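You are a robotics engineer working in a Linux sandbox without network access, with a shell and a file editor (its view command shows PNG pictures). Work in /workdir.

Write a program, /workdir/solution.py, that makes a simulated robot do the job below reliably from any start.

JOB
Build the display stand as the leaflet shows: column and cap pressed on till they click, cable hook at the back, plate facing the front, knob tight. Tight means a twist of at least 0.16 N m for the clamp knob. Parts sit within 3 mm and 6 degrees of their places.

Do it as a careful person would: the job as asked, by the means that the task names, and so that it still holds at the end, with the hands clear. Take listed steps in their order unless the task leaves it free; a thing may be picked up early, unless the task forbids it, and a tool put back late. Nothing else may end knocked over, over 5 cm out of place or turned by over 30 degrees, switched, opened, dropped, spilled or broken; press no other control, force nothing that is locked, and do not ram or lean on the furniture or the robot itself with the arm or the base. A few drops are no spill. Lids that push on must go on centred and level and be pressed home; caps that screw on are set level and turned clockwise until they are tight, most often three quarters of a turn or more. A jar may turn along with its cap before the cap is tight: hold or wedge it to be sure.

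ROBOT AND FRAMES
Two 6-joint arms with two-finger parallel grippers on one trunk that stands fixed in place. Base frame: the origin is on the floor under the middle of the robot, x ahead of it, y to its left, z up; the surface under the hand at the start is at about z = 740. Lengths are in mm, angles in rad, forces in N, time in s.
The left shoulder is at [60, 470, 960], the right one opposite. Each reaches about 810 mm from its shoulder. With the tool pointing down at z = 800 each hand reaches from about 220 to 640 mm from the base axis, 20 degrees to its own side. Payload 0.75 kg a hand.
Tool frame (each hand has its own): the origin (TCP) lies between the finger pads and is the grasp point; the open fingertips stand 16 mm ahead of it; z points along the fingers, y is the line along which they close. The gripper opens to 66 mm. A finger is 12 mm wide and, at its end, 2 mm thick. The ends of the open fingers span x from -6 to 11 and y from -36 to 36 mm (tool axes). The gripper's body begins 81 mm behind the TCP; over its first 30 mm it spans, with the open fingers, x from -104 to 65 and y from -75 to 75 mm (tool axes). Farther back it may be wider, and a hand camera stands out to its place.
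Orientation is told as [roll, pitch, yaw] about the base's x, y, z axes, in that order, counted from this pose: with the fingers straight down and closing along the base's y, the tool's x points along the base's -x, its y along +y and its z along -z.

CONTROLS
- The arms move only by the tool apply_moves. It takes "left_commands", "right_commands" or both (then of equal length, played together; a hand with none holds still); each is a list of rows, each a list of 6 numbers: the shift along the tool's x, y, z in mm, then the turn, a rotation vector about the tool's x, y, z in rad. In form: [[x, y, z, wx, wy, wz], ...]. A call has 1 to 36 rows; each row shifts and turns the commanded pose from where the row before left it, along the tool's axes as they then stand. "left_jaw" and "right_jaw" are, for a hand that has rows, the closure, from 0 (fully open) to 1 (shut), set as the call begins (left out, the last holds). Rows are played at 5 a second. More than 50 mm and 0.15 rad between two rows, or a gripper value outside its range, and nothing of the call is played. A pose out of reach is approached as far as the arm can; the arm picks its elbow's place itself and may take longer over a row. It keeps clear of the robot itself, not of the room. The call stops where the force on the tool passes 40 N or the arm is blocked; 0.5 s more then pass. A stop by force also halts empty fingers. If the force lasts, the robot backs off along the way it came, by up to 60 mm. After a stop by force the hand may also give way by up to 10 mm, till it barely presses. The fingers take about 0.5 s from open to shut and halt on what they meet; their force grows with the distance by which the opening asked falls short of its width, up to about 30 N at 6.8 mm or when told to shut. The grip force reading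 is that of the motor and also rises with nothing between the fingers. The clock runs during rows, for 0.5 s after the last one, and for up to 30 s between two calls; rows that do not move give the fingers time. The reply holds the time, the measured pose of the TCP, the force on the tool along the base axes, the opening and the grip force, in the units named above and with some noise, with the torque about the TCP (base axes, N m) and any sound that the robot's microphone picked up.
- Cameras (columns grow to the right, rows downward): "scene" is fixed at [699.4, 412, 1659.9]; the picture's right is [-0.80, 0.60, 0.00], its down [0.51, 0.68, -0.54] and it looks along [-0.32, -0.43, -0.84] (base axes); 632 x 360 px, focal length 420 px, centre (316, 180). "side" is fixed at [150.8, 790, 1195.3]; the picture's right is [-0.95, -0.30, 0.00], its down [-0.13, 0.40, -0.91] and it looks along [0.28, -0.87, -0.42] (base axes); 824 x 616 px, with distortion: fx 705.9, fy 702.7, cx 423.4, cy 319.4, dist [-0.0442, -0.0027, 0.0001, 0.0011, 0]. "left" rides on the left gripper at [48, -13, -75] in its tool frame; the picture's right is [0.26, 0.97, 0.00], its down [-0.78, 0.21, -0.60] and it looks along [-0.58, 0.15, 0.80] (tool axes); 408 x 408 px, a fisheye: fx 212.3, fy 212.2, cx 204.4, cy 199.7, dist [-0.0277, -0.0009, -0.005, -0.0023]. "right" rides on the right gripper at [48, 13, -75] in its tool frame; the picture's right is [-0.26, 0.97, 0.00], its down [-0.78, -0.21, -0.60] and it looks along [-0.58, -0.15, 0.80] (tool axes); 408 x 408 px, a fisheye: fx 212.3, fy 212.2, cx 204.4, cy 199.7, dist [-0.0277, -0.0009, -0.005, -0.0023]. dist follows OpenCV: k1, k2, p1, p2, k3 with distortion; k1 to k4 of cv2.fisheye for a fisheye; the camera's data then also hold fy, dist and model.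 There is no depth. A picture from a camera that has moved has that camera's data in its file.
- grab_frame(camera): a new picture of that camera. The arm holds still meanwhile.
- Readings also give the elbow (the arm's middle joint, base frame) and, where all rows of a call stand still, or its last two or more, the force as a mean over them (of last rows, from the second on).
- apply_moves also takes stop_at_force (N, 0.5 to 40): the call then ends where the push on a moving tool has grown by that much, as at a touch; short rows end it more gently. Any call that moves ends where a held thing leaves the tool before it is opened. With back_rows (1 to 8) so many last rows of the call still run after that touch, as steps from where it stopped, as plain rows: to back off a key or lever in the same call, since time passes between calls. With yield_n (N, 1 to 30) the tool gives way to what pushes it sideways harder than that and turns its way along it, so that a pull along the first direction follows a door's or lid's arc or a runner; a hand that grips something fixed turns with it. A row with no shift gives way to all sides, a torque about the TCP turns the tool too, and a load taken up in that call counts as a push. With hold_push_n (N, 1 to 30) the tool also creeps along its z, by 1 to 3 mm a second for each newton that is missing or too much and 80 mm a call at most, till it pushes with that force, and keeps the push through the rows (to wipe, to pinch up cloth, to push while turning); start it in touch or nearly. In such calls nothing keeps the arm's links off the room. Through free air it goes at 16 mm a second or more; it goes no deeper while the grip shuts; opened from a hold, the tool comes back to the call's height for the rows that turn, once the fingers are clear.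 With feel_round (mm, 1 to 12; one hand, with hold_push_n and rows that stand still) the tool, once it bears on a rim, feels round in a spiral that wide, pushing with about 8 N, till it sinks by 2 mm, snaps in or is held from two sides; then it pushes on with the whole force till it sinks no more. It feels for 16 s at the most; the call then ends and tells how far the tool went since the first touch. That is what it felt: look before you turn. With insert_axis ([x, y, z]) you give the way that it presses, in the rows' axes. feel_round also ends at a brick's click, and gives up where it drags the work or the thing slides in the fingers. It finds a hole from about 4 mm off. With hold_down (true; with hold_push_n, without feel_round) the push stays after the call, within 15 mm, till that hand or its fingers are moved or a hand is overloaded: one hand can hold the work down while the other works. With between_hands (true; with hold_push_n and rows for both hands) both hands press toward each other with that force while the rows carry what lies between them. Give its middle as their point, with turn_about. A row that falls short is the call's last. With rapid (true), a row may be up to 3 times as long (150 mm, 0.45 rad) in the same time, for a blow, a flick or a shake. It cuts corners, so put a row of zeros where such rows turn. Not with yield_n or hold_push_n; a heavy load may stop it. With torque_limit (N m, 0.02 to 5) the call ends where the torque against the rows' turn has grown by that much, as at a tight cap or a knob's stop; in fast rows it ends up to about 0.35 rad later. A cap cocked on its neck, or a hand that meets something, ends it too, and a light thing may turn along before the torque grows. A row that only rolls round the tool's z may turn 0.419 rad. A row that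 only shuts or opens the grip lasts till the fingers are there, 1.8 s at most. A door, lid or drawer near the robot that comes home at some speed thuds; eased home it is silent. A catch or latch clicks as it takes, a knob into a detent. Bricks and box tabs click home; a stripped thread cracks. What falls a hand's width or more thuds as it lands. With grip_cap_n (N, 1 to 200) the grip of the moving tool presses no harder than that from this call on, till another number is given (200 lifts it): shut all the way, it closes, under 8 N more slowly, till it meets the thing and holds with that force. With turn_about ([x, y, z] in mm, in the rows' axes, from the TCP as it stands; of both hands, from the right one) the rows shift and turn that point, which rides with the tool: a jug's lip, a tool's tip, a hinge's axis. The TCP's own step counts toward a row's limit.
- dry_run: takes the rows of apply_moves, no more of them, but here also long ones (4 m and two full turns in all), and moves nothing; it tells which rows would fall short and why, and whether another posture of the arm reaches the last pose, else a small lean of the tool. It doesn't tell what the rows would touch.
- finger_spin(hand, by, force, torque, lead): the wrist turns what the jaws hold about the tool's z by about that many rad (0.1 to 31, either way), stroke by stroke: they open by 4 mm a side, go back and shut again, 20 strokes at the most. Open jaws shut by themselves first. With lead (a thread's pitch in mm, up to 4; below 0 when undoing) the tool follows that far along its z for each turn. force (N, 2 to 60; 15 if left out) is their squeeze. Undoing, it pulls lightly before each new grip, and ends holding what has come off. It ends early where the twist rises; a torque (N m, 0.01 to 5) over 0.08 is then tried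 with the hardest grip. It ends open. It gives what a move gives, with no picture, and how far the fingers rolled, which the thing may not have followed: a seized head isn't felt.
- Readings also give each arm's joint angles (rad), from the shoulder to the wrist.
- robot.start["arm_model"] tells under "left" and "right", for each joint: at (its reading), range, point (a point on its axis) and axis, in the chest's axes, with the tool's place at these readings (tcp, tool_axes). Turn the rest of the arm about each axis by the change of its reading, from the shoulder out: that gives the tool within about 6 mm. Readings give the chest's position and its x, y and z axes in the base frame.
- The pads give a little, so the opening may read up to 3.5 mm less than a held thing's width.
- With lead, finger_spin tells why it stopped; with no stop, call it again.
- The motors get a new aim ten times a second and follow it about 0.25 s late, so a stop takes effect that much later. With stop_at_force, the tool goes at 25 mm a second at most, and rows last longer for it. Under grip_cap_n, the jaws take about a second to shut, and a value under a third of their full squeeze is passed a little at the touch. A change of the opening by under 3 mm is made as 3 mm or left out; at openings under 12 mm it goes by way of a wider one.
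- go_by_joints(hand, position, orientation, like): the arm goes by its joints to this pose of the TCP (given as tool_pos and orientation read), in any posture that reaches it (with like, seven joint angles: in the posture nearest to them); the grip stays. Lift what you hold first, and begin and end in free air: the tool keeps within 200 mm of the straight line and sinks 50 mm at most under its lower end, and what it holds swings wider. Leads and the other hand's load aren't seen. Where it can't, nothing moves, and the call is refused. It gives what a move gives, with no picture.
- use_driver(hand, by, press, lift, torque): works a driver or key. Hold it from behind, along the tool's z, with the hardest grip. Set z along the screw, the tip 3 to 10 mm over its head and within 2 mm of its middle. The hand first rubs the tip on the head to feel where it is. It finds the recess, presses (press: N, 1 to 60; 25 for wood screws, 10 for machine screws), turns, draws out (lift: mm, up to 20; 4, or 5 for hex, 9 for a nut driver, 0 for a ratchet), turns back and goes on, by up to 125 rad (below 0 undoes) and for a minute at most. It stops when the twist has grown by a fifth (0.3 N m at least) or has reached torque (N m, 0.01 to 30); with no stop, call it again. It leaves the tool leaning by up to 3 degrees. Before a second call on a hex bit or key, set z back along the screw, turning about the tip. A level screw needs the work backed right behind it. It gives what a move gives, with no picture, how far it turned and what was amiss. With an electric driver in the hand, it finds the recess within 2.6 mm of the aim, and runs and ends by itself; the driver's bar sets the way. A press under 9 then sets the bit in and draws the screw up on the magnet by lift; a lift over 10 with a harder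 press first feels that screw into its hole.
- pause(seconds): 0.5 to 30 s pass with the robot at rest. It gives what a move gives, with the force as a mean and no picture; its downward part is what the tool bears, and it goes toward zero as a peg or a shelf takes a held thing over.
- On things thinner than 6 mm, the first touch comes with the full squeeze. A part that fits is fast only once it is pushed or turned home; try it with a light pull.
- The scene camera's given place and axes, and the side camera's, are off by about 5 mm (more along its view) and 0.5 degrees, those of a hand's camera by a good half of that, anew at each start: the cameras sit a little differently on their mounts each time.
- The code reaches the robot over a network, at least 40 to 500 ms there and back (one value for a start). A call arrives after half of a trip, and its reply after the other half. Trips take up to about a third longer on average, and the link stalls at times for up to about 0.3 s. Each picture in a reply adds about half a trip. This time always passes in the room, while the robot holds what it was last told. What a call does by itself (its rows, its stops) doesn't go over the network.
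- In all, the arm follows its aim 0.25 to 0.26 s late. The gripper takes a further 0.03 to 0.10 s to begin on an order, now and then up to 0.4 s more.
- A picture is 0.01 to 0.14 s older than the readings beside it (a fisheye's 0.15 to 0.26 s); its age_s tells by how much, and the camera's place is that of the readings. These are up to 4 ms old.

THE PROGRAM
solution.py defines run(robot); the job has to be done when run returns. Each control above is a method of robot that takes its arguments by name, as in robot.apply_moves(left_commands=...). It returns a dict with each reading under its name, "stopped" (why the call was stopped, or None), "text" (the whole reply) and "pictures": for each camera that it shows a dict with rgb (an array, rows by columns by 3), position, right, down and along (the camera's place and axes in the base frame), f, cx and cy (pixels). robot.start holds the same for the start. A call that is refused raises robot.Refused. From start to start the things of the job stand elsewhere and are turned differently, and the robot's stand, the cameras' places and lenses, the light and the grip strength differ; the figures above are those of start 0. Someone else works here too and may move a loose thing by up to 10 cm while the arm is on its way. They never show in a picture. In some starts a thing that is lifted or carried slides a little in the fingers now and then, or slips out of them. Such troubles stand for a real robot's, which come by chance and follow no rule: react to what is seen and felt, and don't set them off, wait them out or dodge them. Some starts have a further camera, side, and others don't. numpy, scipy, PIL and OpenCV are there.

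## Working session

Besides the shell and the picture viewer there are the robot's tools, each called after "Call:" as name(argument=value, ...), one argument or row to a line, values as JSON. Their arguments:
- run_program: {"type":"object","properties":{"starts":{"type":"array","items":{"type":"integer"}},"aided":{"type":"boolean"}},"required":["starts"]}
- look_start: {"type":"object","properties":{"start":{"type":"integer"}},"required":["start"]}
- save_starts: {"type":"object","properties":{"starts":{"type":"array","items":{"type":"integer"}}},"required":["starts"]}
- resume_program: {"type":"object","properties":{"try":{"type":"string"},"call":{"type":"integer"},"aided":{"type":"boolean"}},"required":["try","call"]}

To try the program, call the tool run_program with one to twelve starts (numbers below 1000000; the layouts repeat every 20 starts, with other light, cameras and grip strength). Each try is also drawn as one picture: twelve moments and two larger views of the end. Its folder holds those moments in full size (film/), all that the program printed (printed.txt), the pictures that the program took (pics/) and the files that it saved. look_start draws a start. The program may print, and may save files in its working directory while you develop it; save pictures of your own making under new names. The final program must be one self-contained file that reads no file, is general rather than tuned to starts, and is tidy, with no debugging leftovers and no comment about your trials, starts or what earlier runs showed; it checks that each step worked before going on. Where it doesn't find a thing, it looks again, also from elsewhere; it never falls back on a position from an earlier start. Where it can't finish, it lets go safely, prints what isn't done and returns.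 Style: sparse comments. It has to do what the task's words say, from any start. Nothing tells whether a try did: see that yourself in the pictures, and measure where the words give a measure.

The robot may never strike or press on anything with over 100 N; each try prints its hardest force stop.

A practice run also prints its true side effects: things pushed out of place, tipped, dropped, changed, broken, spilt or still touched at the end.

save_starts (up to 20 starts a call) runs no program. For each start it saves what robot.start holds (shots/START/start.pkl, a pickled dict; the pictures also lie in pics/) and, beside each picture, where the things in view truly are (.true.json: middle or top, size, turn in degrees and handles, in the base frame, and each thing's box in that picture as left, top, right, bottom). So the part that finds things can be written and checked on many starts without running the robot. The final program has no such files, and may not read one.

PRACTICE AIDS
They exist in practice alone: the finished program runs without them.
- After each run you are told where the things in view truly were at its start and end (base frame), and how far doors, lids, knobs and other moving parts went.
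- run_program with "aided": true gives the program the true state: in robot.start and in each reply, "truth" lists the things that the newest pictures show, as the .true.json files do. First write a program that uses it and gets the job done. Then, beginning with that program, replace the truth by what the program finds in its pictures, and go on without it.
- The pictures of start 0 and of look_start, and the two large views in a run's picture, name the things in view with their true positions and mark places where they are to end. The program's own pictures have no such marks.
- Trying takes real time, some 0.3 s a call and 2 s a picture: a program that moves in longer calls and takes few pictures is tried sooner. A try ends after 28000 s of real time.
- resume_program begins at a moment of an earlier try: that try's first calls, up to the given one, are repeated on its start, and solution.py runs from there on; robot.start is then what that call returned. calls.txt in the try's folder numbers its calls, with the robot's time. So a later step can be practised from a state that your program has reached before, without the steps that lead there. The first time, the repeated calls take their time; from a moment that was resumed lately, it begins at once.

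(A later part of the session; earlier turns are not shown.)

```bash
cd /workdir; cat src/head.py src/geo.py src/plan.py
```

```text
"""Builds the display stand with two arms, guided by the cameras on their hands."""
import contextlib
import functools
import itertools

import cv2
import numpy as np
from scipy import ndimage
from scipy.spatial import ConvexHull
from scipy.spatial.transform import Rotation

TABLE, BOARD_TOP = 740.0, 748.0
UP = np.array([0.0, 0.0, 1.0])
DOWN = np.diag([-1.0, 1.0, -1.0])


class Trouble(Exception):
    """A step did not work out as planned."""


class Defeat(Exception):
    """The job cannot be finished."""


# Geometry

def unit(v):
    v = np.asarray(v, float)
    return v / (np.linalg.norm(v, axis=-1, keepdims=True) + 1e-12)


def norm(v):
    return np.linalg.norm(v, axis=-1)


def dot(a, b):
    return np.einsum("...i,...i->...", a, b)


def wrap(a, period=2 * np.pi):
    return (a + period / 2) % period - period / 2


def about(axis, angle):
    i, j = (axis + 1) % 3, (axis + 2) % 3
    R = np.zeros(np.shape(angle) + (3, 3))
    R[..., axis, axis] = 1
    R[..., i, i] = R[..., j, j] = np.cos(angle)
    R[..., j, i], R[..., i, j] = np.sin(angle), -np.sin(angle)
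    return R


def rx(angle):
    return about(0, angle)


def ry(angle):
    return about(1, angle)


def rz(angle):
    return about(2, angle)


def rotvec(w):
    return Rotation.from_rotvec(np.array(w, float)).as_matrix()


def pose(p=(0, 0, 0), R=np.eye(3)):
    T = np.zeros(np.broadcast_shapes(np.shape(p)[:-1], R.shape[:-2]) + (4, 4))
    T[..., :3, :3], T[..., :3, 3], T[..., 3, 3] = R, p, 1
    return T


def inv(T):
    R = np.swapaxes(T[..., :3, :3], -1, -2)
    return pose(-(R @ T[..., :3, 3:])[..., 0], R)


def apply(T, P):
    shift = T[..., :3, 3] if np.ndim(P) == 1 else T[..., None, :3, 3]
    return np.asarray(P, float) @ np.swapaxes(T[..., :3, :3], -1, -2) + shift


def difference(A, B):
    D = inv(A) @ B
    return np.concatenate([D[..., :3, 3], Rotation.from_matrix(D[..., :3, :3]).as_rotvec()], -1)


def moved(T, d):
    return T @ pose(d[..., :3], rotvec(d[..., 3:]))


def raised(T, height):
    return pose(np.multiply.outer(height, UP)) @ T


def backed(T, distance):
    return T @ pose(np.multiply.outer(distance, -UP))


def adjoint(T):
    R = T[:3, :3]
    return np.block([[R, np.cross(T[:3, 3], R.T).T], [np.zeros((3, 3)), R]])


def heading(T):
    return np.arctan2(T[..., 1, 0], T[..., 0, 0])


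def lean(T):
    return np.arccos(np.clip(T[..., 2, 2], -1, 1))


def aim(p, yaw=0.0, tilt=0.0):
    """A tool pose whose fingers point down, and by the tilt toward the yaw."""
    return pose(p, rz(yaw) @ ry(-np.asarray(tilt)) @ DOWN)


def line(A, B, step=8.0, turn=0.06):
    d = difference(A, B)
    count = int(max(norm(d[:3]) / step, norm(d[3:]) / turn)) + 1
    return moved(A, np.linspace(0, 1, count + 1)[1:, None] * d)


# Arm kinematics

UPPER, FORE, HAND, ELBOW_OFFSET = 305.9, 300.0, 199.7, 0.197
WRIST_TO_TOOL = np.array([[0.0, 0, 1], [0, 1, 0], [-1, 0, 0]])
SIDE = {"left": -1.0, "right": 1.0}
LOWEST = np.array([-2.9, -1.7, ELBOW_OFFSET + 0.3, -2.9, -1.7, -2.93])
HIGHEST = np.array([2.9, 1.17, 2.85, 2.9, 2.1, 2.93])


def shoulder(hand):
    return np.array([60.0, -470.0 * SIDE[hand], 960.0])


def links(hand, q):
    """The poses of the forearm, at the elbow, and of the tool."""
    s = SIDE[hand]
    plane = rz(s * q[..., 0])
    elbow = shoulder(hand) + (plane @ ry(q[..., 1] + ELBOW_OFFSET))[..., 2] * UPPER
    fore = plane @ ry(q[..., 1] + q[..., 2] - np.pi / 2)
    R = fore @ rx(s * q[..., 3]) @ ry(q[..., 4]) @ rx(s * q[..., 5]) @ WRIST_TO_TOOL
    return pose(elbow, fore), pose(elbow + fore[..., 0] * FORE + R[..., 2] * HAND, R)


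def forward(hand, q):
    return links(hand, q)[1]


def inverse(hand, T, near=None):
    """Joint angles for tool poses; out of reach, the elbow comes out straight."""
    s = SIDE[hand]
    w = T[..., :3, 3] - T[..., :3, 2] * HAND - shoulder(hand)
    d = norm(w).clip(20, UPPER + FORE - 1e-6)
    azimuth = np.arctan2(w[..., 1], w[..., 0])
    bend = np.pi - np.arccos((UPPER ** 2 + FORE ** 2 - d * d) / (2 * UPPER * FORE))
    rise = np.arcsin(unit(w)[..., 2]) + np.arccos((UPPER ** 2 + d * d - FORE ** 2) / (2 * UPPER * d))
    M = np.swapaxes(rz(azimuth) @ ry(bend - rise), -1, -2) @ T[..., :3, :3] @ WRIST_TO_TOOL.T
    q = np.stack([s * azimuth, np.pi / 2 - ELBOW_OFFSET - rise, bend + ELBOW_OFFSET,
                  s * np.arctan2(M[..., 1, 0], -M[..., 2, 0]), np.arccos(np.clip(M[..., 0, 0], -1, 1)),
                  s * np.arctan2(M[..., 0, 1], M[..., 0, 2])], -1)
    flip = np.abs(q[..., 3]) > 2.2 if near is None else np.abs(q[..., 3] - near[..., 3]) > np.pi / 2
    return np.where(flip[..., None], wrap(q * [1, 1, 1, 1, -1, 1] + [0, 0, 0, np.pi, 0, np.pi]), q)


def strain(q, lenient=False):
    """A cost that grows toward a stretched arm or a straight wrist, and is infinite beyond the joints' range."""
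    cost = 8 * np.clip(0.8 - q[..., 2], 0, None) ** 2 + 25 * np.clip(0.45 - np.abs(q[..., 4]), 0, None) ** 2
    cost = cost + 0.03 * (q[..., 3] ** 2 + q[..., 5] ** 2) + 0.3 * (q[..., 4] < 0)
    margin = lenient * np.array([0, 0, 0.17, 0, 0, 0.08])
    return np.where(((q > LOWEST - margin) & (q < HIGHEST + margin)).all(-1), cost, np.inf)


# Choosing grasps and places

APPROACH, LIFT, HOVER = 60.0, 45.0, 15.0
STAGING = 1.5
SLACK = 12.0
# The plate creeps along as the knob is turned, so it starts this far the other way
PLATE_LEAD = 0.17
# How far a part tips forward on its post
SAG = {"arm": 0.025, "plate": 0.04}
RINGS = {"boot": 19.8, "clip": 14.0, "spacer": 35.0, "arm": 34.2}

# Where the pads go: point, width there, number of directions, extra cost
HOLDS = {
    "foot": [((0, 0, 32), 29, 4, 0)],
    "column": [((0, 0, z), 36, 4, cost) for z, cost in ((172, 0), (145, 0.1), (118, 0.1), (95, 0.3), (45, 0.8))],
    "boot": [((0, 0, 11), 53, 4, 0)],
    "clip": [((0, 0, 9.5), 47, 2, 0)],
    "spacer": [((0, 0, 21), 45, 4, 0)],
    "arm": [((38, 0, 20), 26, 2, 0), ((0, 0, 20), 49, 2, 0.2)],
    "washer": [((0, 0, z), 26, 12, cost) for z, cost in ((1.5, 0), (3, 0.35), (7.5, 0.9))],
    "plate": [((0, 0, 17), 26, 2, 0), ((-4, 0, 20), 26, 2, 0.3)],
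    "cap": [((0, 0, 12), 37, 4, 0), ((0, 0, 9), 37, 4, 0.3)],
    "knob": [((0, 0, 12), 31.5, 12, 0)],
}


class OutOfReach(Trouble):
    """No grasp was found."""


def turns_of(kind):
    return pose(R=rz(np.arange(TURNS[kind]) * 2 * np.pi / TURNS[kind]))


def tilt(tools):
    return np.pi - lean(tools)


class Grasps:
    """Tool poses in a part's frame. Those of one family differ only by a turn that leaves the part the same."""

    def __init__(self, kind, tool, width, cost, family, least):
        self.kind, self.tool, self.least = kind, np.array(tool), least
        self.width, self.cost = np.broadcast_to(width, len(tool)), np.broadcast_to(cost, len(tool))
        self.family = np.unique(family, axis=0, return_inverse=True)[1].ravel()

    def best_of_family(self, cost):
        return np.stack([cost[..., self.family == f].min(-1) for f in range(self.family.max() + 1)], -1)[..., self.family]

    def gaps(self, tools, obstacles, chosen):
        """The open hand's distance from obstacles, for a row of poses for each of the chosen grasps."""
        gap = np.zeros(tools.shape[:2])
        for width in np.unique(self.width[chosen]):
            k = chosen & (self.width == width)
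            gap[k] = empty_hand(width + SLACK).gap(tools[k].reshape(-1, 4, 4), obstacles, 8).reshape(k.sum(), -1)
        return gap


@functools.cache
def all_grasps(kind):
    rows = []
    for index, (point, width, count, cost) in enumerate(HOLDS[kind]):
        for angle, k in itertools.product(np.radians(np.arange(-180, 180, 7.5)), range(count)):
            tool = aim(point, 2 * np.pi * k / count, angle) @ pose(-PAD * [kind != "knob", 1, 1])
            rows.append((tool, width, cost + 0.3 * (angle < -0.01), (index, angle, k * (TURNS[kind] == 1))))
    grasps = Grasps(kind, *zip(*rows), 0.8)
    way_in = backed(grasps.tool[:, None], np.array([0, 15, 30, 45]))
    fits = grasps.gaps(way_in, [(SHAPES[kind], pose())], np.ones(len(rows), bool)).min(1) > 1
    return Grasps(kind, *zip(*itertools.compress(rows, fits)), 0.8)


def present_grasp(arm):
    kind = arm.held.kind
    return Grasps(kind, turns_of(kind) @ inv(arm.held.T), round(arm.width + 1.5), 0.0, [0] * TURNS[kind], -1.5)


class Step:
    """The place of one part on the stand: on a post of its base, whose tip it meets at the height entry over its seat."""

    def __init__(self, kind, base, seat, tip, fall, before):
        self.kind, self.base, self.entry, self.fall = kind, base, tip - seat[2], fall
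        self.seat = pose(seat, rz(PLATE_LEAD * (kind == "plate")))
        self.rest = self.seat @ pose(R=ry(SAG.get(kind, 0.0)))
        self.on_foot = next((s.on_foot for s in before if s.kind == base), pose()) @ self.seat
        self.stand = [(SHAPES["foot"], pose()), (FLOOR, pose(-BOARD_TOP * UP))]
        self.stand += [(SHAPES[s.kind], s.on_foot) for s in before]
        self.part, self.fast, self.maybe_on = None, False, False
        self.regrasps = self.searches = self.pushes = 0

    def detour(self):
        """The cost of putting the part down to take it anew."""
        return STAGING * (1 + self.regrasps)

    @functools.lru_cache(40)
    def fit(self, grasps):
        """For each grasp: how ill it suits this step, and how low over the seat the hand can bring the part."""
        heights = np.linspace(self.entry + HOVER, 0, int(self.entry / 6) + 4)
        tools = raised(self.on_foot @ grasps.tool[:, None], heights)
        angle = tilt(grasps.tool)
        steepest = {"knob": 0.1, "column": 2.0}.get(self.kind, 1.2)
        free = grasps.gaps(tools, self.stand, angle < steepest) > grasps.least + 2
        reached = np.cumprod(free, 1).sum(1)
        low = heights[np.maximum(reached - 1, 0)]
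        cost = 0.008 * np.clip(low - 50, 0, None) + 1.6 * (low > 88) + 3 * np.clip(angle - 1, 0, None)
        return np.where((low <= self.fall) & (angle < steepest), cost, np.inf), low


def make_steps():
    steps = []
    for kind, base, seat, tip, fall in (
            ("column", "foot", (0, 0, FOOT_TOP), STUB_TOP, 0), ("boot", "column", (0, 0, 0), COLUMN_LENGTH, 165),
            ("clip", "column", (0, 0, 19.8), COLUMN_LENGTH, 145), ("spacer", "column", (0, 0, 33.8), COLUMN_LENGTH, 130),
            ("spacer", "column", (0, 0, 68.8), COLUMN_LENGTH, 95), ("arm", "column", (0, 0, 103.8), COLUMN_LENGTH, 40),
            ("washer", "arm", (STUD_X, 0, 34.2), STUD_TOP, 25), ("plate", "arm", (STUD_X, 0, 39.2), STUD_TOP, 15),
            ("cap", "column", (0, 0, COLUMN_LENGTH - CAP_PLUG), COLUMN_LENGTH, 0), ("knob", "arm", (STUD_X, 0, 65.4), STUD_TOP, 0)):
        steps.append(Step(kind, base, seat, tip, fall, list(steps)))
    return steps


# Drawn by its stub, the foot rolls like a cart whose axle lies this far ahead of the stub.
AXLE = 132.0


def trail(F, directions, lengths, step=10.0):
    """The poses of the foot as its stub is drawn along straight lines."""
    poses, yaw = [], heading(F)
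    for gone in np.arange(step, lengths.max() + 1, step):
        yaw = yaw - (gone <= lengths) * np.sin(directions - yaw) * step / AXLE
        poses.append(pose(F[..., :3, 3] + np.minimum(gone, lengths)[:, None] * rz(directions)[..., 0], rz(yaw)))
    return np.stack(poses, 1)


class Planner:
    """Rates grasps for both arms: costs come in arrays whose last two axes run over the arms and the grasps."""

    def __init__(self, scene, arms):
        self.scene, self.arms = scene, arms
        self.tried = []

    def costs(self, grasps, tools, usable, obstacles=None):
        """The cost of running through a row of tool poses for each grasp: strain, and the risk of touching things."""
        usable = np.broadcast_to(usable, tools.shape[:-3])
        costs = np.full((len(self.arms),) + usable.shape, np.inf)
        for cost, arm in zip(costs, self.arms):
            q = arm.solve(tools[usable], arm.solve(tools[usable][:, :1]))
            jump = np.abs(np.diff(q, axis=1)).max((1, 2), initial=0) > 0.9
            cost[usable] = strain(q, grasps.least < 0).max(1) + 2 * jump + 0.25 * tilt(tools[usable][:, 0]) ** 2
            if obstacles:
                fore = arm.links(q)[0]
                cost[usable] += np.where(FOREARM_CLOUD.gap(fore[:, -2], obstacles, 8) < 5, np.inf, 0)
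        if obstacles:
            gap = grasps.gaps(tools, obstacles, np.isfinite(costs).any(0)).min(1)
            costs += np.where(gap < grasps.least, np.inf, 0.012 * (8 - gap) ** 2)
        return np.moveaxis(costs, 0, -2)

    def take(self, grasps, T, obstacles=None):
        """The cost of picking a part up from the poses T, or of putting it down there."""
        G = T[..., None, :, :] @ grasps.tool
        ways = [backed(G, APPROACH), backed(G, APPROACH / 2), G, raised(G, LIFT)] if obstacles else [G]
        lever = norm((apply(G, PAD) - apply(T, MIDDLES[grasps.kind])[..., None, :])[..., :2])
        steepest = 1.9 if grasps.kind == "column" else 1.1
        extra = grasps.cost + (lever / (40 if grasps.kind == "column" else 80)) ** 2
        return self.costs(grasps, np.stack(ways, -3), tilt(G) < steepest, obstacles) + extra[..., None, :]

    def seat(self, step, grasps, foot, obstacles=None):
        """The cost of bringing a part to its place on the stand."""
        fit, low = step.fit(grasps)
        heights = np.stack([low * 0 + step.entry + HOVER, low, (low + step.entry) / 2], 1)[:, :3 if obstacles else 1]
        tools = foot[..., None, None, :, :] @ raised(step.on_foot @ grasps.tool[:, None], heights)
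        return fit + (5 if step.kind == "knob" else 1.5) * self.costs(grasps, tools, np.isfinite(fit), obstacles)

    def around_stand(self, part):
        foot = self.scene.parts("foot")[0]
        return foot.T, self.scene.obstacles([part] + [t for t in self.scene.things if t.root() is foot])

    def spots(self, kind, obstacles, highest):
        """Poses in which a part could be put down on the board or the foot, clear of other things."""
        scene = self.scene
        points = apply(scene.board.T, lift(list(itertools.product(range(-120, 121, 20), range(-280, 281, 20))), 0))
        points[:, 2] = scene.ground(points)
        ring = points[:, None] + 32 * rz(np.arange(8) * np.pi / 4)[..., 0]
        room = np.min([shape.distance(apply(inv(T), points + 30 * UP)) for shape, T in obstacles], 0)
        points = points[(scene.ground(ring) == points[:, 2:]).all(1) & (room > 29) & (points[:, 2] <= highest)]
        S = []
        for rest in RESTS[kind]:
            yaws = np.arange(0, 2 * np.pi / (TURNS[kind] if abs(rest[2, 2]) > 0.99 else 1) - 0.01, np.pi / 8)
            S.append((pose(points[:, None], rz(yaws)) @ rest).reshape(-1, 4, 4))
        upright = np.concatenate([np.full(len(s), i == 0) for i, s in enumerate(S)])
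        return np.concatenate(S), upright

    def staging(self, step, part, grasps, picking, keep_clear=()):
        """The best spot to put a part down and take it anew: total cost, pose, and the costs of the first grasps."""
        kind, second = step.kind, all_grasps(step.kind)
        obstacles = self.scene.obstacles([part]) + list(keep_clear)
        onward = second.best_of_family(self.seat(step, second, *self.around_stand(part)))
        S, upright = self.spots(kind, obstacles, BOARD_TOP + FOOT_TOP * (not keep_clear))
        cloud = Cloud(SKINS[kind], 0.0)

        def rate(S, upright, obstacles=None):
            first = picking + grasps.best_of_family(self.take(grasps, S, obstacles))
            then = (self.take(second, S, obstacles) + onward).min((-2, -1))
            return first.min((-2, -1)) + np.minimum(then, 8 + 2 * lean(S)) + 0.5 * ~upright, first

        best = np.inf, None, picking + np.inf
        for chosen in (upright, ~upright):
            if best[0] < 8 or not chosen.any():
                break
            pool = np.flatnonzero(chosen)
            pool = self.scene.random.permutation(pool)[:900]
            pool = pool[cloud.gap(raised(S[pool], 12), obstacles, 12) > 7]
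            rough = rate(S[pool], upright[pool])[0]
            for _ in range(25):
                if not len(pool) or rough.min() >= best[0]:
                    break
                k = pool[rough.argmin()]
                points = apply(S[k], SKINS[kind])
                if np.ptp(self.scene.ground(points)) == 0:
                    cost, first = rate(S[k], upright[k], obstacles)
                    best = min(best, (cost, S[k], first), key=lambda b: b[0])
                rough = np.where(pool == k, np.inf, rough + 0.3 * (norm(S[pool, :3, 3] - S[k, :3, 3]) < 30))
        return best

    def best(self, grasps, costs):
        """The cheapest grasp; those like one that has just been tried cost more."""
        repeats = np.zeros(costs.shape)
        for a, tool in self.tried:
            repeats[a] += norm(difference(tool, grasps.tool)[:, 3:]) < 0.3
        a, g = np.unravel_index((costs + 0.4 * repeats ** 2).argmin(), costs.shape)
        if not np.isfinite(costs[a, g]):
            raise OutOfReach(f"neither hand can get at the {grasps.kind}")
        self.tried.append((a, grasps.tool[g]))
        return self.arms[a], grasps.tool[g], grasps.width[g]

    def choose_pick(self, step, part, keep_clear=()):
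        """The arm, the tool's pose in the part's frame and the width for taking a part up."""
        grasps = all_grasps(part.kind)
        picking = self.take(grasps, part.T, self.scene.obstacles([part]))
        total = picking + grasps.best_of_family(self.seat(step, grasps, *self.around_stand(part)))
        if keep_clear or total.min() > picking.min() + step.detour() + 0.5:
            cost, _, first = self.staging(step, part, grasps, picking, keep_clear)
            if keep_clear or cost + step.detour() < total.min():
                total = first
        return self.best(grasps, total)

    def choose_touch(self, part, tools, width):
        """The same for the easiest of some given tool poses."""
        grasps = Grasps(part.kind, tools, width, 0.0, range(len(tools)), 0.5)
        G = part.where() @ grasps.tool
        ways = backed(G[:, None], np.array([APPROACH, APPROACH / 2, 0]))
        return self.best(grasps, self.costs(grasps, ways, tilt(G) < 1.1, self.scene.obstacles([part])))

    def choose_rake(self, part):
        """For a ring that cannot be grasped where it lies: a pose for the fingertips in its bore, and a pull."""
        scene, grasps, cloud = self.scene, all_grasps(part.kind), Cloud(SKINS[part.kind], 0.0)
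        obstacles, best = scene.obstacles([part]), (np.inf, None)
        for way, length in itertools.product(rz(np.arange(16) * np.pi / 8)[..., 0], (35, 60, 90)):
            path = pose(np.outer(np.linspace(0, length, 10), way)) @ part.T
            gap, ground = cloud.gap(raised(path, 10), obstacles, 6), scene.ground(apply(path, SKINS[part.kind]))
            downhill = (np.diff(ground.max(1)) <= 0).all() and np.ptp(ground[-1]) == 0
            if downhill and gap.min() >= gap[0] - 1 and scene.on_table(path[-1, :3, 3]):
                end = raised(path[-1], ground[-1, 0] - part.T[2, 3])
                cost = self.take(grasps, end, obstacles).min() + length / 60
                best = min(best, (cost, length * way), key=lambda b: b[0])
        if best[1] is None:
            raise OutOfReach(f"the {part.kind} cannot be drawn to a better place")
        tools = [aim((RINGS[part.kind] - 8) * UP, yaw, slant) @ pose(-TIP)
                 for yaw in np.arange(24) * np.pi / 12 for slant in np.arange(0, 0.91, 0.075)]
        return *self.choose_touch(part, tools, 0)[:2], best[1]

    def choose_view(self, part, anew=False):
        """An arm and its joint readings for a clear, slanting view of a part; anew, from elsewhere than now."""
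        scene, random, best = self.scene, self.scene.random, (np.inf, None, None)
        spots, obstacles = apply(part.where(), SPOTS[part.kind]), scene.obstacles()
        middle = spots.mean(0)
        for arm in self.arms:
            x, y, _ = middle - shoulder(arm.name)
            G = aim(np.zeros(3), np.arctan2(y, x) + random.uniform(-1.4, 1.4, 150), random.uniform(-0.2, 0.6, 150))
            ray = G[:, :3, :3] @ arm.mount.T[:3, :3] @ unit([0, -0.3, 1])
            eyes = middle - random.uniform(150, 260, (150, 1)) * ray
            G[:, :3, 3] = eyes - G[:, :3, :3] @ arm.mount.T[:3, 3]
            q = arm.solve(G)
            costs = strain(q) + 0.2 * norm((q - arm.q) * [2, 2, 1, 1, 1, 0.5]) + norm(eyes - middle) / 200
            costs += 4 * np.clip(0.6 - norm(ray[:, :2]), 0, None)
            costs += 3 * anew * (norm(eyes - apply(arm.where(), arm.mount.T[:3, 3])) < 110)
            costs[scene.gap(arm, q, empty_hand(OPEN), obstacles) < 25] = np.inf
            for k in np.argsort(costs)[:20]:
                hidden = np.any([t.shape.blocked(apply(inv(t.where()), spots), apply(inv(t.where()), eyes[k]), -1)
                                 for t in scene.things[1:] if t is not part], 0)
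                best = min(best, (costs[k] + 3 * hidden.mean(), arm, q[k]), key=lambda b: b[0])
        if not np.isfinite(best[0]):
            raise Trouble(f"the {part.kind} cannot be looked at")
        return best[1:]

    def choose_seat(self, step, arm):
        """For the part in the hand: the cost, its pose on its base, and how low the hand can bring it."""
        grasps = present_grasp(arm)
        cost = self.seat(step, grasps, *self.around_stand(arm.held))[self.arms.index(arm)]
        k = cost.argmin()
        return cost[k], step.seat @ turns_of(step.kind)[k], step.fit(grasps)[1][k]

    def choose_spot(self, step, arm, keep_clear=()):
        """The cost of putting down the part in the hand, and its pose there."""
        grasps = present_grasp(arm)
        picking = np.array([[0 if a is arm else np.inf] for a in self.arms])
        cost, spot, _ = self.staging(step, arm.held, grasps, picking, keep_clear)
        if spot is None:
            return cost, None
        return cost, spot @ turns_of(step.kind)[self.take(grasps, spot, self.scene.obstacles())[self.arms.index(arm)].argmin()]

    def foot_costs(self, steps, feet):
        """How hard the given steps would be with the foot at each of these poses."""
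        total, taken = 0.0, []
        for step in steps:
            grasps = all_grasps(step.kind)
            seating = grasps.best_of_family(self.seat(step, grasps, feet))
            cost = seating.min((1, 2)) + STAGING + 1
            for part in [p for p in self.scene.parts(step.kind) if p.parent is None and p not in taken][:1]:
                taken.append(part)
                picking = self.take(grasps, part.T, self.scene.obstacles(taken))
                if np.isfinite(picking).any():
                    cost = np.minimum(cost, (picking - picking.min() + seating).min((1, 2)))
            total = total + np.minimum(cost, 20)
        return total

    def choose_drag(self, foot, steps):
        """The next straight pull that brings the foot within easy reach, and the parts in its way; None if it may stay."""
        scene, random = self.scene, self.scene.random
        first = trail(foot.T, random.uniform(-np.pi, np.pi, 2500), 10.0 * random.integers(2, 14, 2500))
        second = trail(first[:, -1], random.uniform(-np.pi, np.pi, 2500), 10.0 * random.integers(-8, 12, 2500).clip(0))
        paths = np.concatenate([np.broadcast_to(foot.T, (2500, 1, 4, 4)), first, second], 1)
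        legs = norm(np.diff(paths[..., :3, 3][:, [0, first.shape[1], -1]], axis=1))
        outline = SKINS["foot"][SKINS["foot"][:, 2] < 1]
        outline = lift(outline[ConvexHull(outline[:, :2]).vertices, :2], 10)
        overhang = (np.abs(apply(inv(scene.board.T) @ paths, outline) - scene.board.shape.centre) - scene.board.shape.half)[..., :2].max((2, 3))
        stud = norm((apply(paths[:, -1], [STUD_X, 0, 0]) - shoulder("right"))[:, :2])
        chosen = np.flatnonzero((overhang.max(1) < max(45, overhang[0, 0] + 3)) & (stud < 560))
        cost = 0.006 * legs.sum(1) + 0.4 * (legs[:, 1] > 0) + 0.02 * overhang[:, -1].clip(0) + 0.9
        chosen = chosen[np.argsort(cost[chosen])][:400]
        costs = self.foot_costs(steps, np.concatenate([foot.T[None], paths[chosen, -1]]))
        best = costs[0], None
        cloud = Cloud(SKINS["foot"][np.abs(SKINS["foot"][:, 2] - 10) < 4.5], 0.0)
        grasps = all_grasps("foot")
        parts = [t for t in scene.things[1:] if t.root() is not foot]
        for total, k in sorted(zip(costs[1:] + cost[chosen], chosen))[:150]:
            if total >= best[0]:
                break
            hits = [(gap < min(7, gap[0] - 1)).any() for gap in (cloud.gap(paths[k], [o], 10) for o in scene.fixtures + [(t.shape, t.T) for t in parts])]
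            blockers = list(itertools.compress(parts, hits[len(scene.fixtures):]))
            total += (STAGING + 1) * len(blockers)
            if total < best[0] and not any(hits[:len(scene.fixtures)]):
                path = paths[k, :int(legs[k, 0] / 10 + 1.5)]
                G = path[None, [0, len(path) // 2, -1]] @ grasps.tool[:, None]
                tools = np.concatenate([backed(G[:, :1], APPROACH), G], 1)
                pulling = self.costs(grasps, tools, tilt(grasps.tool) < 1.1, scene.obstacles([foot] + blockers)) + grasps.cost
                a, g = np.unravel_index(pulling.argmin(), pulling.shape)
                if total + pulling.min() < best[0]:
                    best = total + pulling.min(), (self.arms[a], grasps.tool[g], path, blockers, paths[k])
        return best[1]
```

```bash
cd /workdir; cat src/work.py src/job.py
```

```text
# Looking at things and handling them

PARK = (290, 340, 1020, 0, 0)
LOOKOUTS = np.array([(420, 40, 1010, 0.7, 0.15), (360, 110, 1010, 0.5, -0.2), (530, 180, 1010, 0, 0.2),
                     (530, 330, 1010, -0.6, -0.2), (380, 280, 1010, 0.9, -0.1), PARK])
# Parts that are easy to tell come first
SEARCH_ORDER = (["foot"], ["arm", "plate", "knob", "clip", "boot", "cap"], ["washer", "spacer", "spacer", "column"])


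class Missing(Trouble):
    def __init__(self, thing):
        super().__init__(f"the {thing.kind} is not where it was")
        self.thing = thing


def posture(arm, x, outward, z, yaw, slant):
    side = SIDE[arm.name]
    return inverse(arm.name, aim([x, -side * outward, z], side * yaw, slant))


class Worker:
    def __init__(self, robot):
        self.robot, self.belief, self.sounds = robot, Belief(), []
        self.scene = Scene(self.belief)
        self.arms = [Arm(robot, self.belief, name, self.sounds) for name in SIDE]
        self.planner = Planner(self.scene, self.arms)
        self.views, self.mishaps = [], 0
        for arm, partner in itertools.permutations(self.arms):
            arm.partner = partner

    def park(self, arm):
        if norm(arm.q - posture(arm, *PARK)) > 0.1:
            self.scene.travel(arm, posture(arm, *PARK))

    def go(self, arm, q, opening=None):
        self.park(arm.partner)
        self.scene.travel(arm, q, opening)

    def shoot(self, arm, keep=False):
        while self.views and not keep:
            self.views.pop().node.forget()
        for thing in self.scene.things:
            if thing.rest is not None:
                thing.fade(thing.rest, PLAY[thing.kind], 0.85)
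        self.views.append(arm.picture())
        self.views[-1].screens = bodies(arm.partner)
        return self.views[-1]

    def look(self, arm, *doubtful):
        """Fits the estimates to a new picture. The doubtful things may have shifted, and have to be seen."""
        scene, view = self.scene, self.shoot(arm)
        self.belief.absorb([scene.sight(view, t) for t in scene.things if t.root() not in doubtful])
        for thing in [thing for thing in doubtful if scene.refit(view, thing) < 0.36]:
            raise Missing(thing)
        return view

    def search(self, groups, rests):
        """Looks over the table, and then again from elsewhere, till a part of each listed kind is found."""
        scene, views = self.scene, []
        for lap in range(2):
            for arm, lookout in itertools.product(self.arms, LOOKOUTS):
                q = posture(arm, *lookout + lap * scene.random.uniform(-1, 1, 5) * [50, 50, 30, 0.5, 0.15])
                if np.isfinite(strain(q)) and scene.gap(arm, q[None], hand_cloud(OPEN, arm.held), scene.obstacles()) > 20:
                    self.go(arm, q, None if arm.held else OPEN)
                    if scene.anchor(self.shoot(arm, bool(views))):
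                        views.append(self.views[-1])
            for on_foot in (False, True) if views else ():
                groups = [scene.find(kinds, views, rests, on_foot) for kinds in groups if kinds]
                if not any(groups):
                    return
                rests = all_rests

    def reach(self, arm, part, tool, width):
        """Brings the fingers to a pose in a part's frame, checking on the way that the part is still there."""
        planned = part.where() @ tool
        self.go(arm, arm.solve(backed(planned, APPROACH)), min(width + SLACK, OPEN) if width else 0)
        self.look(arm, part.root())
        if norm(difference(planned, part.where() @ tool) * spread_of(1, 50)) > 15:
            raise Trouble(f"the {part.kind} has shifted")
        arm.straight(backed(part.where() @ tool, 22), 12)
        self.look(arm, part.root())
        arm.settle(backed(part.where() @ tool, 22), 2.5)
        arm.straight(part.where() @ tool, 6, learn=False)

    def grasp(self, arm, part, tool, width):
        self.reach(arm, part, tool, width)
        small = part.kind in ("washer", "plate", "knob")
        if arm.settle(part.where() @ tool, 1.8 - 0.3 * small, tries=3 + 4 * small) > 4.5 - 2 * small:
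            raise Trouble(f"the fingers did not get round the {part.kind}")
        arm.grip(0)
        if not width - 5 < arm.width < width + 4:
            raise Trouble(f"the fingers did not shut on the {part.kind}")

    def pick(self, arm, part, tool, width):
        self.grasp(arm, part, tool, width)
        part.hand_to(arm, np.zeros(6))
        part.loosen(spread_of(1.2, 0.03), tool @ pose(PAD))
        arm.held, arm.held_width = part, arm.width
        self.mishaps, self.planner.tried = 0, []
        centred = spread_of([99, 0.4, 99], [0.02, 9, 0.02 if TURNS[part.kind] < 12 else 9])
        self.belief.update([Tie(lambda: part.guess() @ tool @ pose(PAD), pose(PAD), centred)], (1, 1))
        arm.straight(raised(arm.where(), LIFT), 8)
        self.look(arm, part)

    def put(self, arm, spot):
        part = arm.held
        self.go(arm, arm.solve(raised(spot, LIFT) @ inv(part.T)))
        with contextlib.suppress(Missing):
            self.look(arm, part)
        arm.straight(raised(spot, 6) @ inv(part.T))
        arm.settle(raised(spot, 6) @ inv(part.T), 3)
        arm.straight(raised(spot, -1.5) @ inv(part.T), 2, learn=False)
        part.hand_to(None, spread_of(1, 0.02))
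        self.scene.level(part)
        self.let_go(arm)

    def let_go(self, arm):
        arm.held = None
        arm.relax()
        arm.grip(min(arm.width + SLACK + 2, OPEN))
        self.scene.withdraw(arm)

    def rake(self, arm, part, tool, pull):
        """Draws a ring along by the shut fingertips in its bore."""
        self.reach(arm, part, tool, 0)
        G = part.where() @ tool
        arm.settle(G, 2, TIP)
        for beyond in (14, 0):
            arm.straight(pose(pull + beyond * unit(pull)) @ G, 5, learn=False)
        part.become(pose(pull) @ part.T, spread_of([4, 4, 3], [0.05, 0.05, 0.15]))
        self.scene.withdraw(arm)
        self.look(arm, part)

    def drag(self, arm, foot, tool, path):
        """Slides the foot by its stub."""
        self.grasp(arm, foot, tool, HOLDS["foot"][0][1])
        path = foot.T @ inv(path[0]) @ path
        poses, force = np.concatenate([line(a, b, 3) for a, b in zip(path @ tool, path[1:] @ tool)]), 4.0
        for _ in range(30):
            here = arm.where()[:3, 3]
            k = norm(poses[:, :3, 3] - here).argmin()
            G = poses[min(k + 5, len(poses) - 1)]
            if k >= len(poses) - 2 or force > 30 or arm.exert(G, [force * unit((G[:3, 3] - here) * [1, 1, 0])] * 2, PAD):
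                break
            force += 0.25 * np.clip(norm(G[:3, 3] - here) - norm(arm.where()[:3, 3] - here) - 2, -8, 12)
        arm.relax()
        T = arm.where() @ inv(tool)
        foot.become(pose(lift(T[:2, 3], BOARD_TOP), rz(heading(T))), spread_of([3, 3, 0.3], [0.003, 0.003, 0.08]))
        self.scene.board.loosen(spread_of([1.5, 1.5, 0], [0, 0, 0.005]))
        self.let_go(arm)
        self.look(arm, foot)

    def recover(self, trouble):
        """Frees the hands after a trouble, and forgets what has turned out wrong."""
        self.mishaps += 1
        for arm in self.arms:
            if arm.held:
                arm.play([arm.command] * 3, check=False)
            if arm.lost_hold():
                self.scene.lose(arm.held)
                arm.held = None
            if self.scene.gap(arm, arm.q[None], hand_cloud(arm.width, arm.held), self.scene.obstacles()) < 12:
                self.scene.withdraw(arm) if arm.held else self.let_go(arm)
        if isinstance(trouble, Missing) and not trouble.thing.parent:
            self.find_again(trouble.thing)

    def find_again(self, thing):
        """Searches for a thing that has been moved; what is on it goes with it."""
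        scene = self.scene
        if not any(arm.held for arm in self.arms):
            arm, q = self.planner.choose_view(thing)
            self.go(arm, q, OPEN)
            with contextlib.suppress(Missing):
                return self.look(arm, thing)
        family = [t for t in scene.things if t.root() is thing]
        scene.things = [t for t in scene.things if t not in family]
        known = scene.parts(thing.kind)
        try:
            self.search([[thing.kind]], all_rests)
        finally:
            found = [t for t in scene.parts(thing.kind) if t not in known]
            scene.things += family
        if found:
            thing.become(found[0].guess(), np.zeros(6))
            scene.lose(found[0])
        elif thing.kind != "foot":
            scene.lose(thing)

    def persist(self, advance, tries):
        """Works on, recovering from each trouble, till advance reports that it is through."""
        last = None
        for _ in range(tries):
            try:
                if last:
                    trouble, last = last, None
                    self.recover(trouble)
                if advance():
                    return
            except Trouble as trouble:
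                print(f"Trouble: {trouble}.")
                last = trouble
        raise Defeat(last or "it did not work after many tries")


# The job

CLICKING = ("column", "cap")
PRESSES = (10, 15, 19, 22, 25, 28, 31, 34)
# Feeling for the post would swing these thin rings round in the fingers, so they are first set down anew this often
PECKS = {"boot": 4, "clip": 2}
PITCH, STROKE, KNOB_OPENING, KNOB_GRIP = 1.25, 2.4, 40.0, 22.0
TIGHT = 0.34


class Job(Worker):
    def __init__(self, robot):
        super().__init__(robot)
        self.steps, self.done, self.site = make_steps(), 0, pose()

    def run(self):
        try:
            self.persist(self.survey, 2)
            self.build()
        except (Defeat, self.robot.Refused) as reason:
            print(f"Giving up: {reason}. Not done: {', '.join(step.kind for step in self.steps[self.done:])}.")
        self.clear_hands()

    def build(self):
        for step in self.steps[self.done:]:
            self.sounds.clear()
            self.persist(functools.partial(self.advance, step), 30)
            print(f"The {step.kind} is on.")
            self.done += 1

    def clear_hands(self):
        for arm in self.arms:
            try:
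                self.recover(None)
                if arm.held:
                    spot = self.planner.choose_spot(self.step_of(arm.held), arm)[1]
                    self.let_go(arm) if spot is None else self.put(arm, spot)
                self.park(arm)
            except (Trouble, self.robot.Refused) as trouble:
                print(f"The {arm.name} hand may not be clear: {trouble}.")

    def part(self, kind):
        return self.scene.parts(kind)[0]

    def step_of(self, part):
        return next(step for step in self.steps if step.kind == part.kind and step.part in (None, part))

    def holder(self):
        return next((arm for arm in self.arms if arm.held), None)

    def clicked(self):
        """Whether a catch has snapped shut in this step, and not popped open since."""
        heard = " ".join(self.sounds)
        return heard.rfind("snap") > heard.rfind("pop")

    def survey(self):
        self.park(self.arms[0])
        self.search(SEARCH_ORDER, usual_rests)
        if not self.scene.parts("foot"):
            raise Trouble("the foot was not found")
        self.scene.furnish()
        return True

    def advance(self, step):
        """Takes a step one stage further. Returns whether it is complete."""
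        arm = self.holder()
        if step.part:
            return self.secure(step)
        if step.kind == "column" and norm((self.part("foot").T - self.site)[:3, 3]) > 20:
            self.draw_near()
        elif not arm:
            self.fetch(step)
        elif arm.held.kind != step.kind:
            self.set_down(arm)
        else:
            self.deliver(step, arm)
        return False

    def draw_near(self):
        """Slides the foot to where both hands can work on it, after clearing its way."""
        foot = self.part("foot")
        plan = self.planner.choose_drag(foot, self.steps)
        if not plan:
            self.site = foot.T
            return
        arm, tool, path, blockers, whole_way = plan
        keep_clear = [(foot.shape, T) for T in whole_way[::-3]]
        for part in [holder.held for holder in self.arms if holder.held] + blockers:
            if not part.parent:
                hand, grip, width = self.planner.choose_pick(self.step_of(part), part, keep_clear)
                self.pick(hand, part, grip, width)
            self.set_down(part.parent, keep_clear)
        self.drag(arm, foot, tool, path)

    def set_down(self, arm, keep_clear=()):
        spot = self.planner.choose_spot(self.step_of(arm.held), arm, keep_clear)[1]
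        if spot is None:
            raise Trouble(f"there is no room to put the {arm.held.kind} down")
        self.put(arm, spot)

    def fetch(self, step):
        parts = [part for part in self.scene.parts(step.kind) if not part.parent]
        if len(parts) < sum(later.kind == step.kind for later in self.steps[self.done:]):
            return self.seek(step)
        step.maybe_on = False
        for part in parts:
            with contextlib.suppress(OutOfReach):
                arm, tool, width = self.planner.choose_pick(step, part)
                return self.pick(arm, part, tool, width)
        if step.kind not in RINGS or lean(part.T) > 0.3:
            self.find_again(part)
            raise OutOfReach(f"neither hand can get at the {step.kind}")
        arm, tool, pull = self.planner.choose_rake(part)
        self.rake(arm, part, tool, pull)

    def seek(self, step):
        """Looks for a missing part by turns on the table and on its post, onto which it may have dropped."""
        step.searches += 1
        if step.searches > 8:
            raise Defeat(f"the {step.kind} was not found")
        if step.maybe_on:
            step.part = Thing(self.belief, step.kind, step.rest, np.zeros(6), self.part(step.base))
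            step.part.rest_at(step.rest)
            self.scene.things.append(step.part)
        else:
            self.search([[step.kind]], all_rests)
        step.maybe_on = not step.maybe_on

    def deliver(self, step, arm):
        """Installs the part in the hand, or puts it down where it can be taken in a better way."""
        cost, seat, low = self.planner.choose_seat(step, arm)
        cost += 3 * max(self.mishaps - 1, 0)
        if cost > step.detour() + 0.5:
            other, spot = self.planner.choose_spot(step, arm)
            if spot is not None and other + step.detour() <= cost:
                step.regrasps += 1
                return self.put(arm, spot)
        if not np.isfinite(cost):
            raise Trouble(f"the {step.kind} can neither be installed nor put down")
        self.install(step, arm, seat, low)

    def install(self, step, arm, seat, low):
        part, base = arm.held, self.part(step.base)
        step.maybe_on = True
        self.thread(step, arm, seat)
        G, origin = raised(base.where() @ seat, low) @ inv(part.T), part.T[:3, 3]
        if step.kind in CLICKING:
            with contextlib.suppress(Trouble):
                self.lead_down(arm, G, origin)
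            self.press(arm, G, origin)
            if not self.entered(step, arm, seat):
                raise Trouble(f"the {part.kind} did not go in straight")
        step.part, part.parent, arm.held = part, base, None
        part.rest_at(step.rest)
        if step.kind not in CLICKING + ("knob",):
            self.lead_down(arm, G, origin)
        self.let_go(arm)

    def offset(self, step, arm, seat):
        return difference(self.part(step.base).where() @ seat, arm.held.where())

    def entered(self, step, arm, seat):
        """Whether the part in the hand is on its post."""
        if step.kind in CLICKING and self.clicked():
            return True
        if self.offset(step, arm, seat)[2] < step.entry - 3.5:
            self.look(arm, arm.held)
        d = self.offset(step, arm, seat)
        return d[2] < step.entry - 3.5 and norm(d[:2]) < 4 and norm(d[3:5]) < 0.1

    def thread(self, step, arm, seat):
        """Gets the part in the hand onto the tip of its post."""
        part, base, planned, misses = arm.held, self.part(step.base), arm.held.T, 0
        offset = functools.partial(self.offset, step, arm, seat)

        def goal(height):
            return raised(base.where() @ seat, max(step.entry + height, 0)) @ inv(part.T)

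        self.go(arm, arm.solve(goal(HOVER)))
        for _ in range(9):
            self.look(arm, part, base.root())
            if norm(difference(planned, part.T)[3:]) > 0.15:
                raise Trouble(f"the {part.kind} has swung round in the fingers")
            near = norm(offset()[:2]) < 5
            arm.settle(goal(8), 1.2, part.T[:3, 3])
            if near and norm(offset()[:2]) < 2.5:
                arm.straight(goal(-8 if step.base == "arm" else -11), 4, learn=False)
                if self.entered(step, arm, seat):
                    return
                misses += 1
                if misses > PECKS.get(part.kind, 0) and norm(offset()[3:5]) < 0.1:
                    arm.feel_for_hole()
                    if self.entered(step, arm, seat):
                        return
            if offset()[2] < step.entry + 4:
                arm.straight(raised(arm.where(), step.entry + HOVER - offset()[2]))
        raise Trouble(f"the {part.kind} does not go onto its place")

    def lead_down(self, arm, G, point):
        arm.straight(G, learn=False)
        for force in (6, 12):
            if (arm.where() - G)[2, 3] > 6:
                arm.exert(G, [-force * UP] * 2, point)

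    def press(self, arm, G, point):
        """Pushes down ever harder, till a click is heard or the fingers slide."""
        for force in PRESSES:
            if self.clicked() or (G - arm.where())[2, 3] > 6 or arm.exert(G, [-force * UP] * 2, point):
                break
        arm.relax()

    def inspect(self, step):
        """Looks at a part on its post. Returns how high it is over its seat, or None if it is not there."""
        part = step.part
        turns = np.arange(-0.7, 0.51, 0.05) if step.kind == "plate" else [0.0]
        poses = [raised(step.rest, height) @ pose(R=rz(turn)) for height in np.arange(0, step.entry, 1.5) for turn in turns]
        for attempt in range(3):
            arm, q = self.planner.choose_view(part, attempt > 0)
            self.go(arm, q, OPEN)
            if self.scene.choose_fit(self.look(arm, part.root()), part, poses):
                return part.T[2, 3] - step.seat[2, 3]
        return None

    def secure(self, step):
        """Checks a part on its post and works on what is amiss. Returns whether all is well."""
        if step.kind in CLICKING and self.clicked():
            return True
        part, height = step.part, self.inspect(step)
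        if height is None:
            self.scene.lose(part)
            step.part, step.fast, step.maybe_on = None, False, False
            raise Trouble(f"the {step.kind} is not on its post")
        if step.kind == "knob":
            return self.clamp(step, height)
        if step.kind in CLICKING and (step.pushes < 2 or height > 0.8):
            self.press_with_tips(step)
        elif height > (6 if step.base == "arm" else 3) + step.pushes:
            self.push_home(step)
        else:
            part.rest_at(step.rest @ pose(R=rz(heading(inv(step.rest) @ part.T) * (step.kind == "plate"))))
            return True
        return False

    def press_with_tips(self, step):
        point = [14.6, 0, COLUMN_LENGTH] if step.kind == "column" else [0, 0, CAP_TOP]
        tools = [turn @ aim(point, 0, slant) @ pose(-TIP)
                 for turn in turns_of(step.kind) for slant in np.arange(0, 0.9, 0.1)]
        arm, tool, _ = self.planner.choose_touch(step.part, tools, 0)
        self.reach(arm, step.part, tool, 0)
        self.press(arm, step.part.where() @ tool, TIP)
        step.pushes += 1
        self.scene.withdraw(arm)

    def push_home(self, step):
        """Takes hold of a part that is stuck on its post, and leads it down."""
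        part, grasps = step.part, all_grasps(step.kind)
        fit, low = step.fit(grasps)
        usable = np.isfinite(fit) & (grasps.width == grasps.width[0])
        step.pushes += 1
        arm, tool, width = self.planner.choose_touch(part, grasps.tool[usable], grasps.width[0])
        self.grasp(arm, part, tool, width)
        lowest = low[norm(difference(tool, grasps.tool)).argmin()]
        height = min(lowest, part.T[2, 3] - step.seat[2, 3])
        self.lead_down(arm, raised(part.parent.where() @ step.seat, height - 3) @ tool, PAD)
        part.rest_at(step.rest)
        self.let_go(arm)

    # The knob

    def clamp(self, step, height):
        plate = self.part("plate")
        if not step.fast:
            self.tighten(step, height)
            return False
        if self.inspect(self.step_of(plate)) is None:
            raise Trouble("the plate cannot be seen")
        askew = wrap(heading(plate.where()) - heading(self.part("foot").T))
        if abs(askew) < 0.055:
            return True
        self.slacken(step)
        self.swivel(plate, 0.03 - askew)
        return False

    def at_knob(self, arm, height, roll, above=0.0):
        """The joint readings that put the pads round the knob and the roll axis on the stud, or the hand above that."""
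        middle = apply(self.part("arm").where() @ self.steps[-1].seat, (KNOB_GRIP + height + above) * UP)
        x, y, _ = middle - shoulder(arm.name)
        G = aim(middle, np.arctan2(y, x), above / 200) @ arm.flange.T @ arm.drift.T
        return np.r_[arm.solve(G)[:5], SIDE[arm.name] * roll]

    def come_to_knob(self, height, roll):
        arm = min(self.arms, key=lambda a: strain(self.at_knob(a, height, 0), True))
        self.go(arm, self.at_knob(arm, height, roll, 50), KNOB_OPENING + 4)
        for above in (20, 0):
            self.look(arm, self.part("foot"))
            arm.straight(arm.links(self.at_knob(arm, height, roll, above))[1], 5)
        return arm

    def hold_knob(self, arm, height, roll):
        arm.settle(arm.links(self.at_knob(arm, height, roll))[1], 1.5, PAD * UP)
        arm.grip(0)
        if not 26 < arm.width < 34:
            raise Trouble("the fingers did not shut on the knob")

    def tighten(self, step, height):
        arm = self.come_to_knob(height, -STROKE)
        for _ in range(13):
            self.hold_knob(arm, height, -STROKE)
            if arm.roll(2 * STROKE - 0.3, 0.3 if height > 3.5 else 0.13, torque_limit=0.25) and self.twist_home(arm):
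                step.fast, height = True, 0
                break
            turned = SIDE[arm.name] * arm.q[5] + STROKE
            height = max(height - PITCH * turned / (2 * np.pi), 0)
            arm.grip(KNOB_OPENING)
            arm.roll(-turned, 0.4)
        step.part.rest_at(raised(step.rest, height))
        self.let_go(arm)

    def twist_home(self, arm):
        """Turns on in small steps till the twist tells that the knob is tight."""
        arm.relax()
        for turn in [0.05] + [0.03] * 12:
            arm.roll(turn, 0.1)
            if arm.twist > TIGHT:
                return True
        return False

    def slacken(self, step):
        arm = self.come_to_knob(0, 1.0)
        self.hold_knob(arm, 0, 1.0)
        step.fast = False
        arm.roll(-2.0, 0.13)
        self.let_go(arm)

    def swivel(self, plate, angle):
        """Turns the plate on the stud by the top edge of its blade."""
        tools = [aim([46.6, 0, 52], yaw, slant) @ pose(-PAD) for yaw in (np.pi / 2, -np.pi / 2) for slant in np.arange(-0.4, 0.7, 0.1)]
        goal = plate.T @ pose(R=rz(angle))
        arm, tool, width = self.planner.choose_touch(plate, tools, 3.2)
        self.grasp(arm, plate, tool, width)
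        plate.rest_at(goal)
        arm.straight(plate.where() @ tool, 2, learn=False)
        arm.settle(plate.where() @ tool, 1.0)
        self.let_go(arm)


def run(robot):
    Job(robot).run()
```

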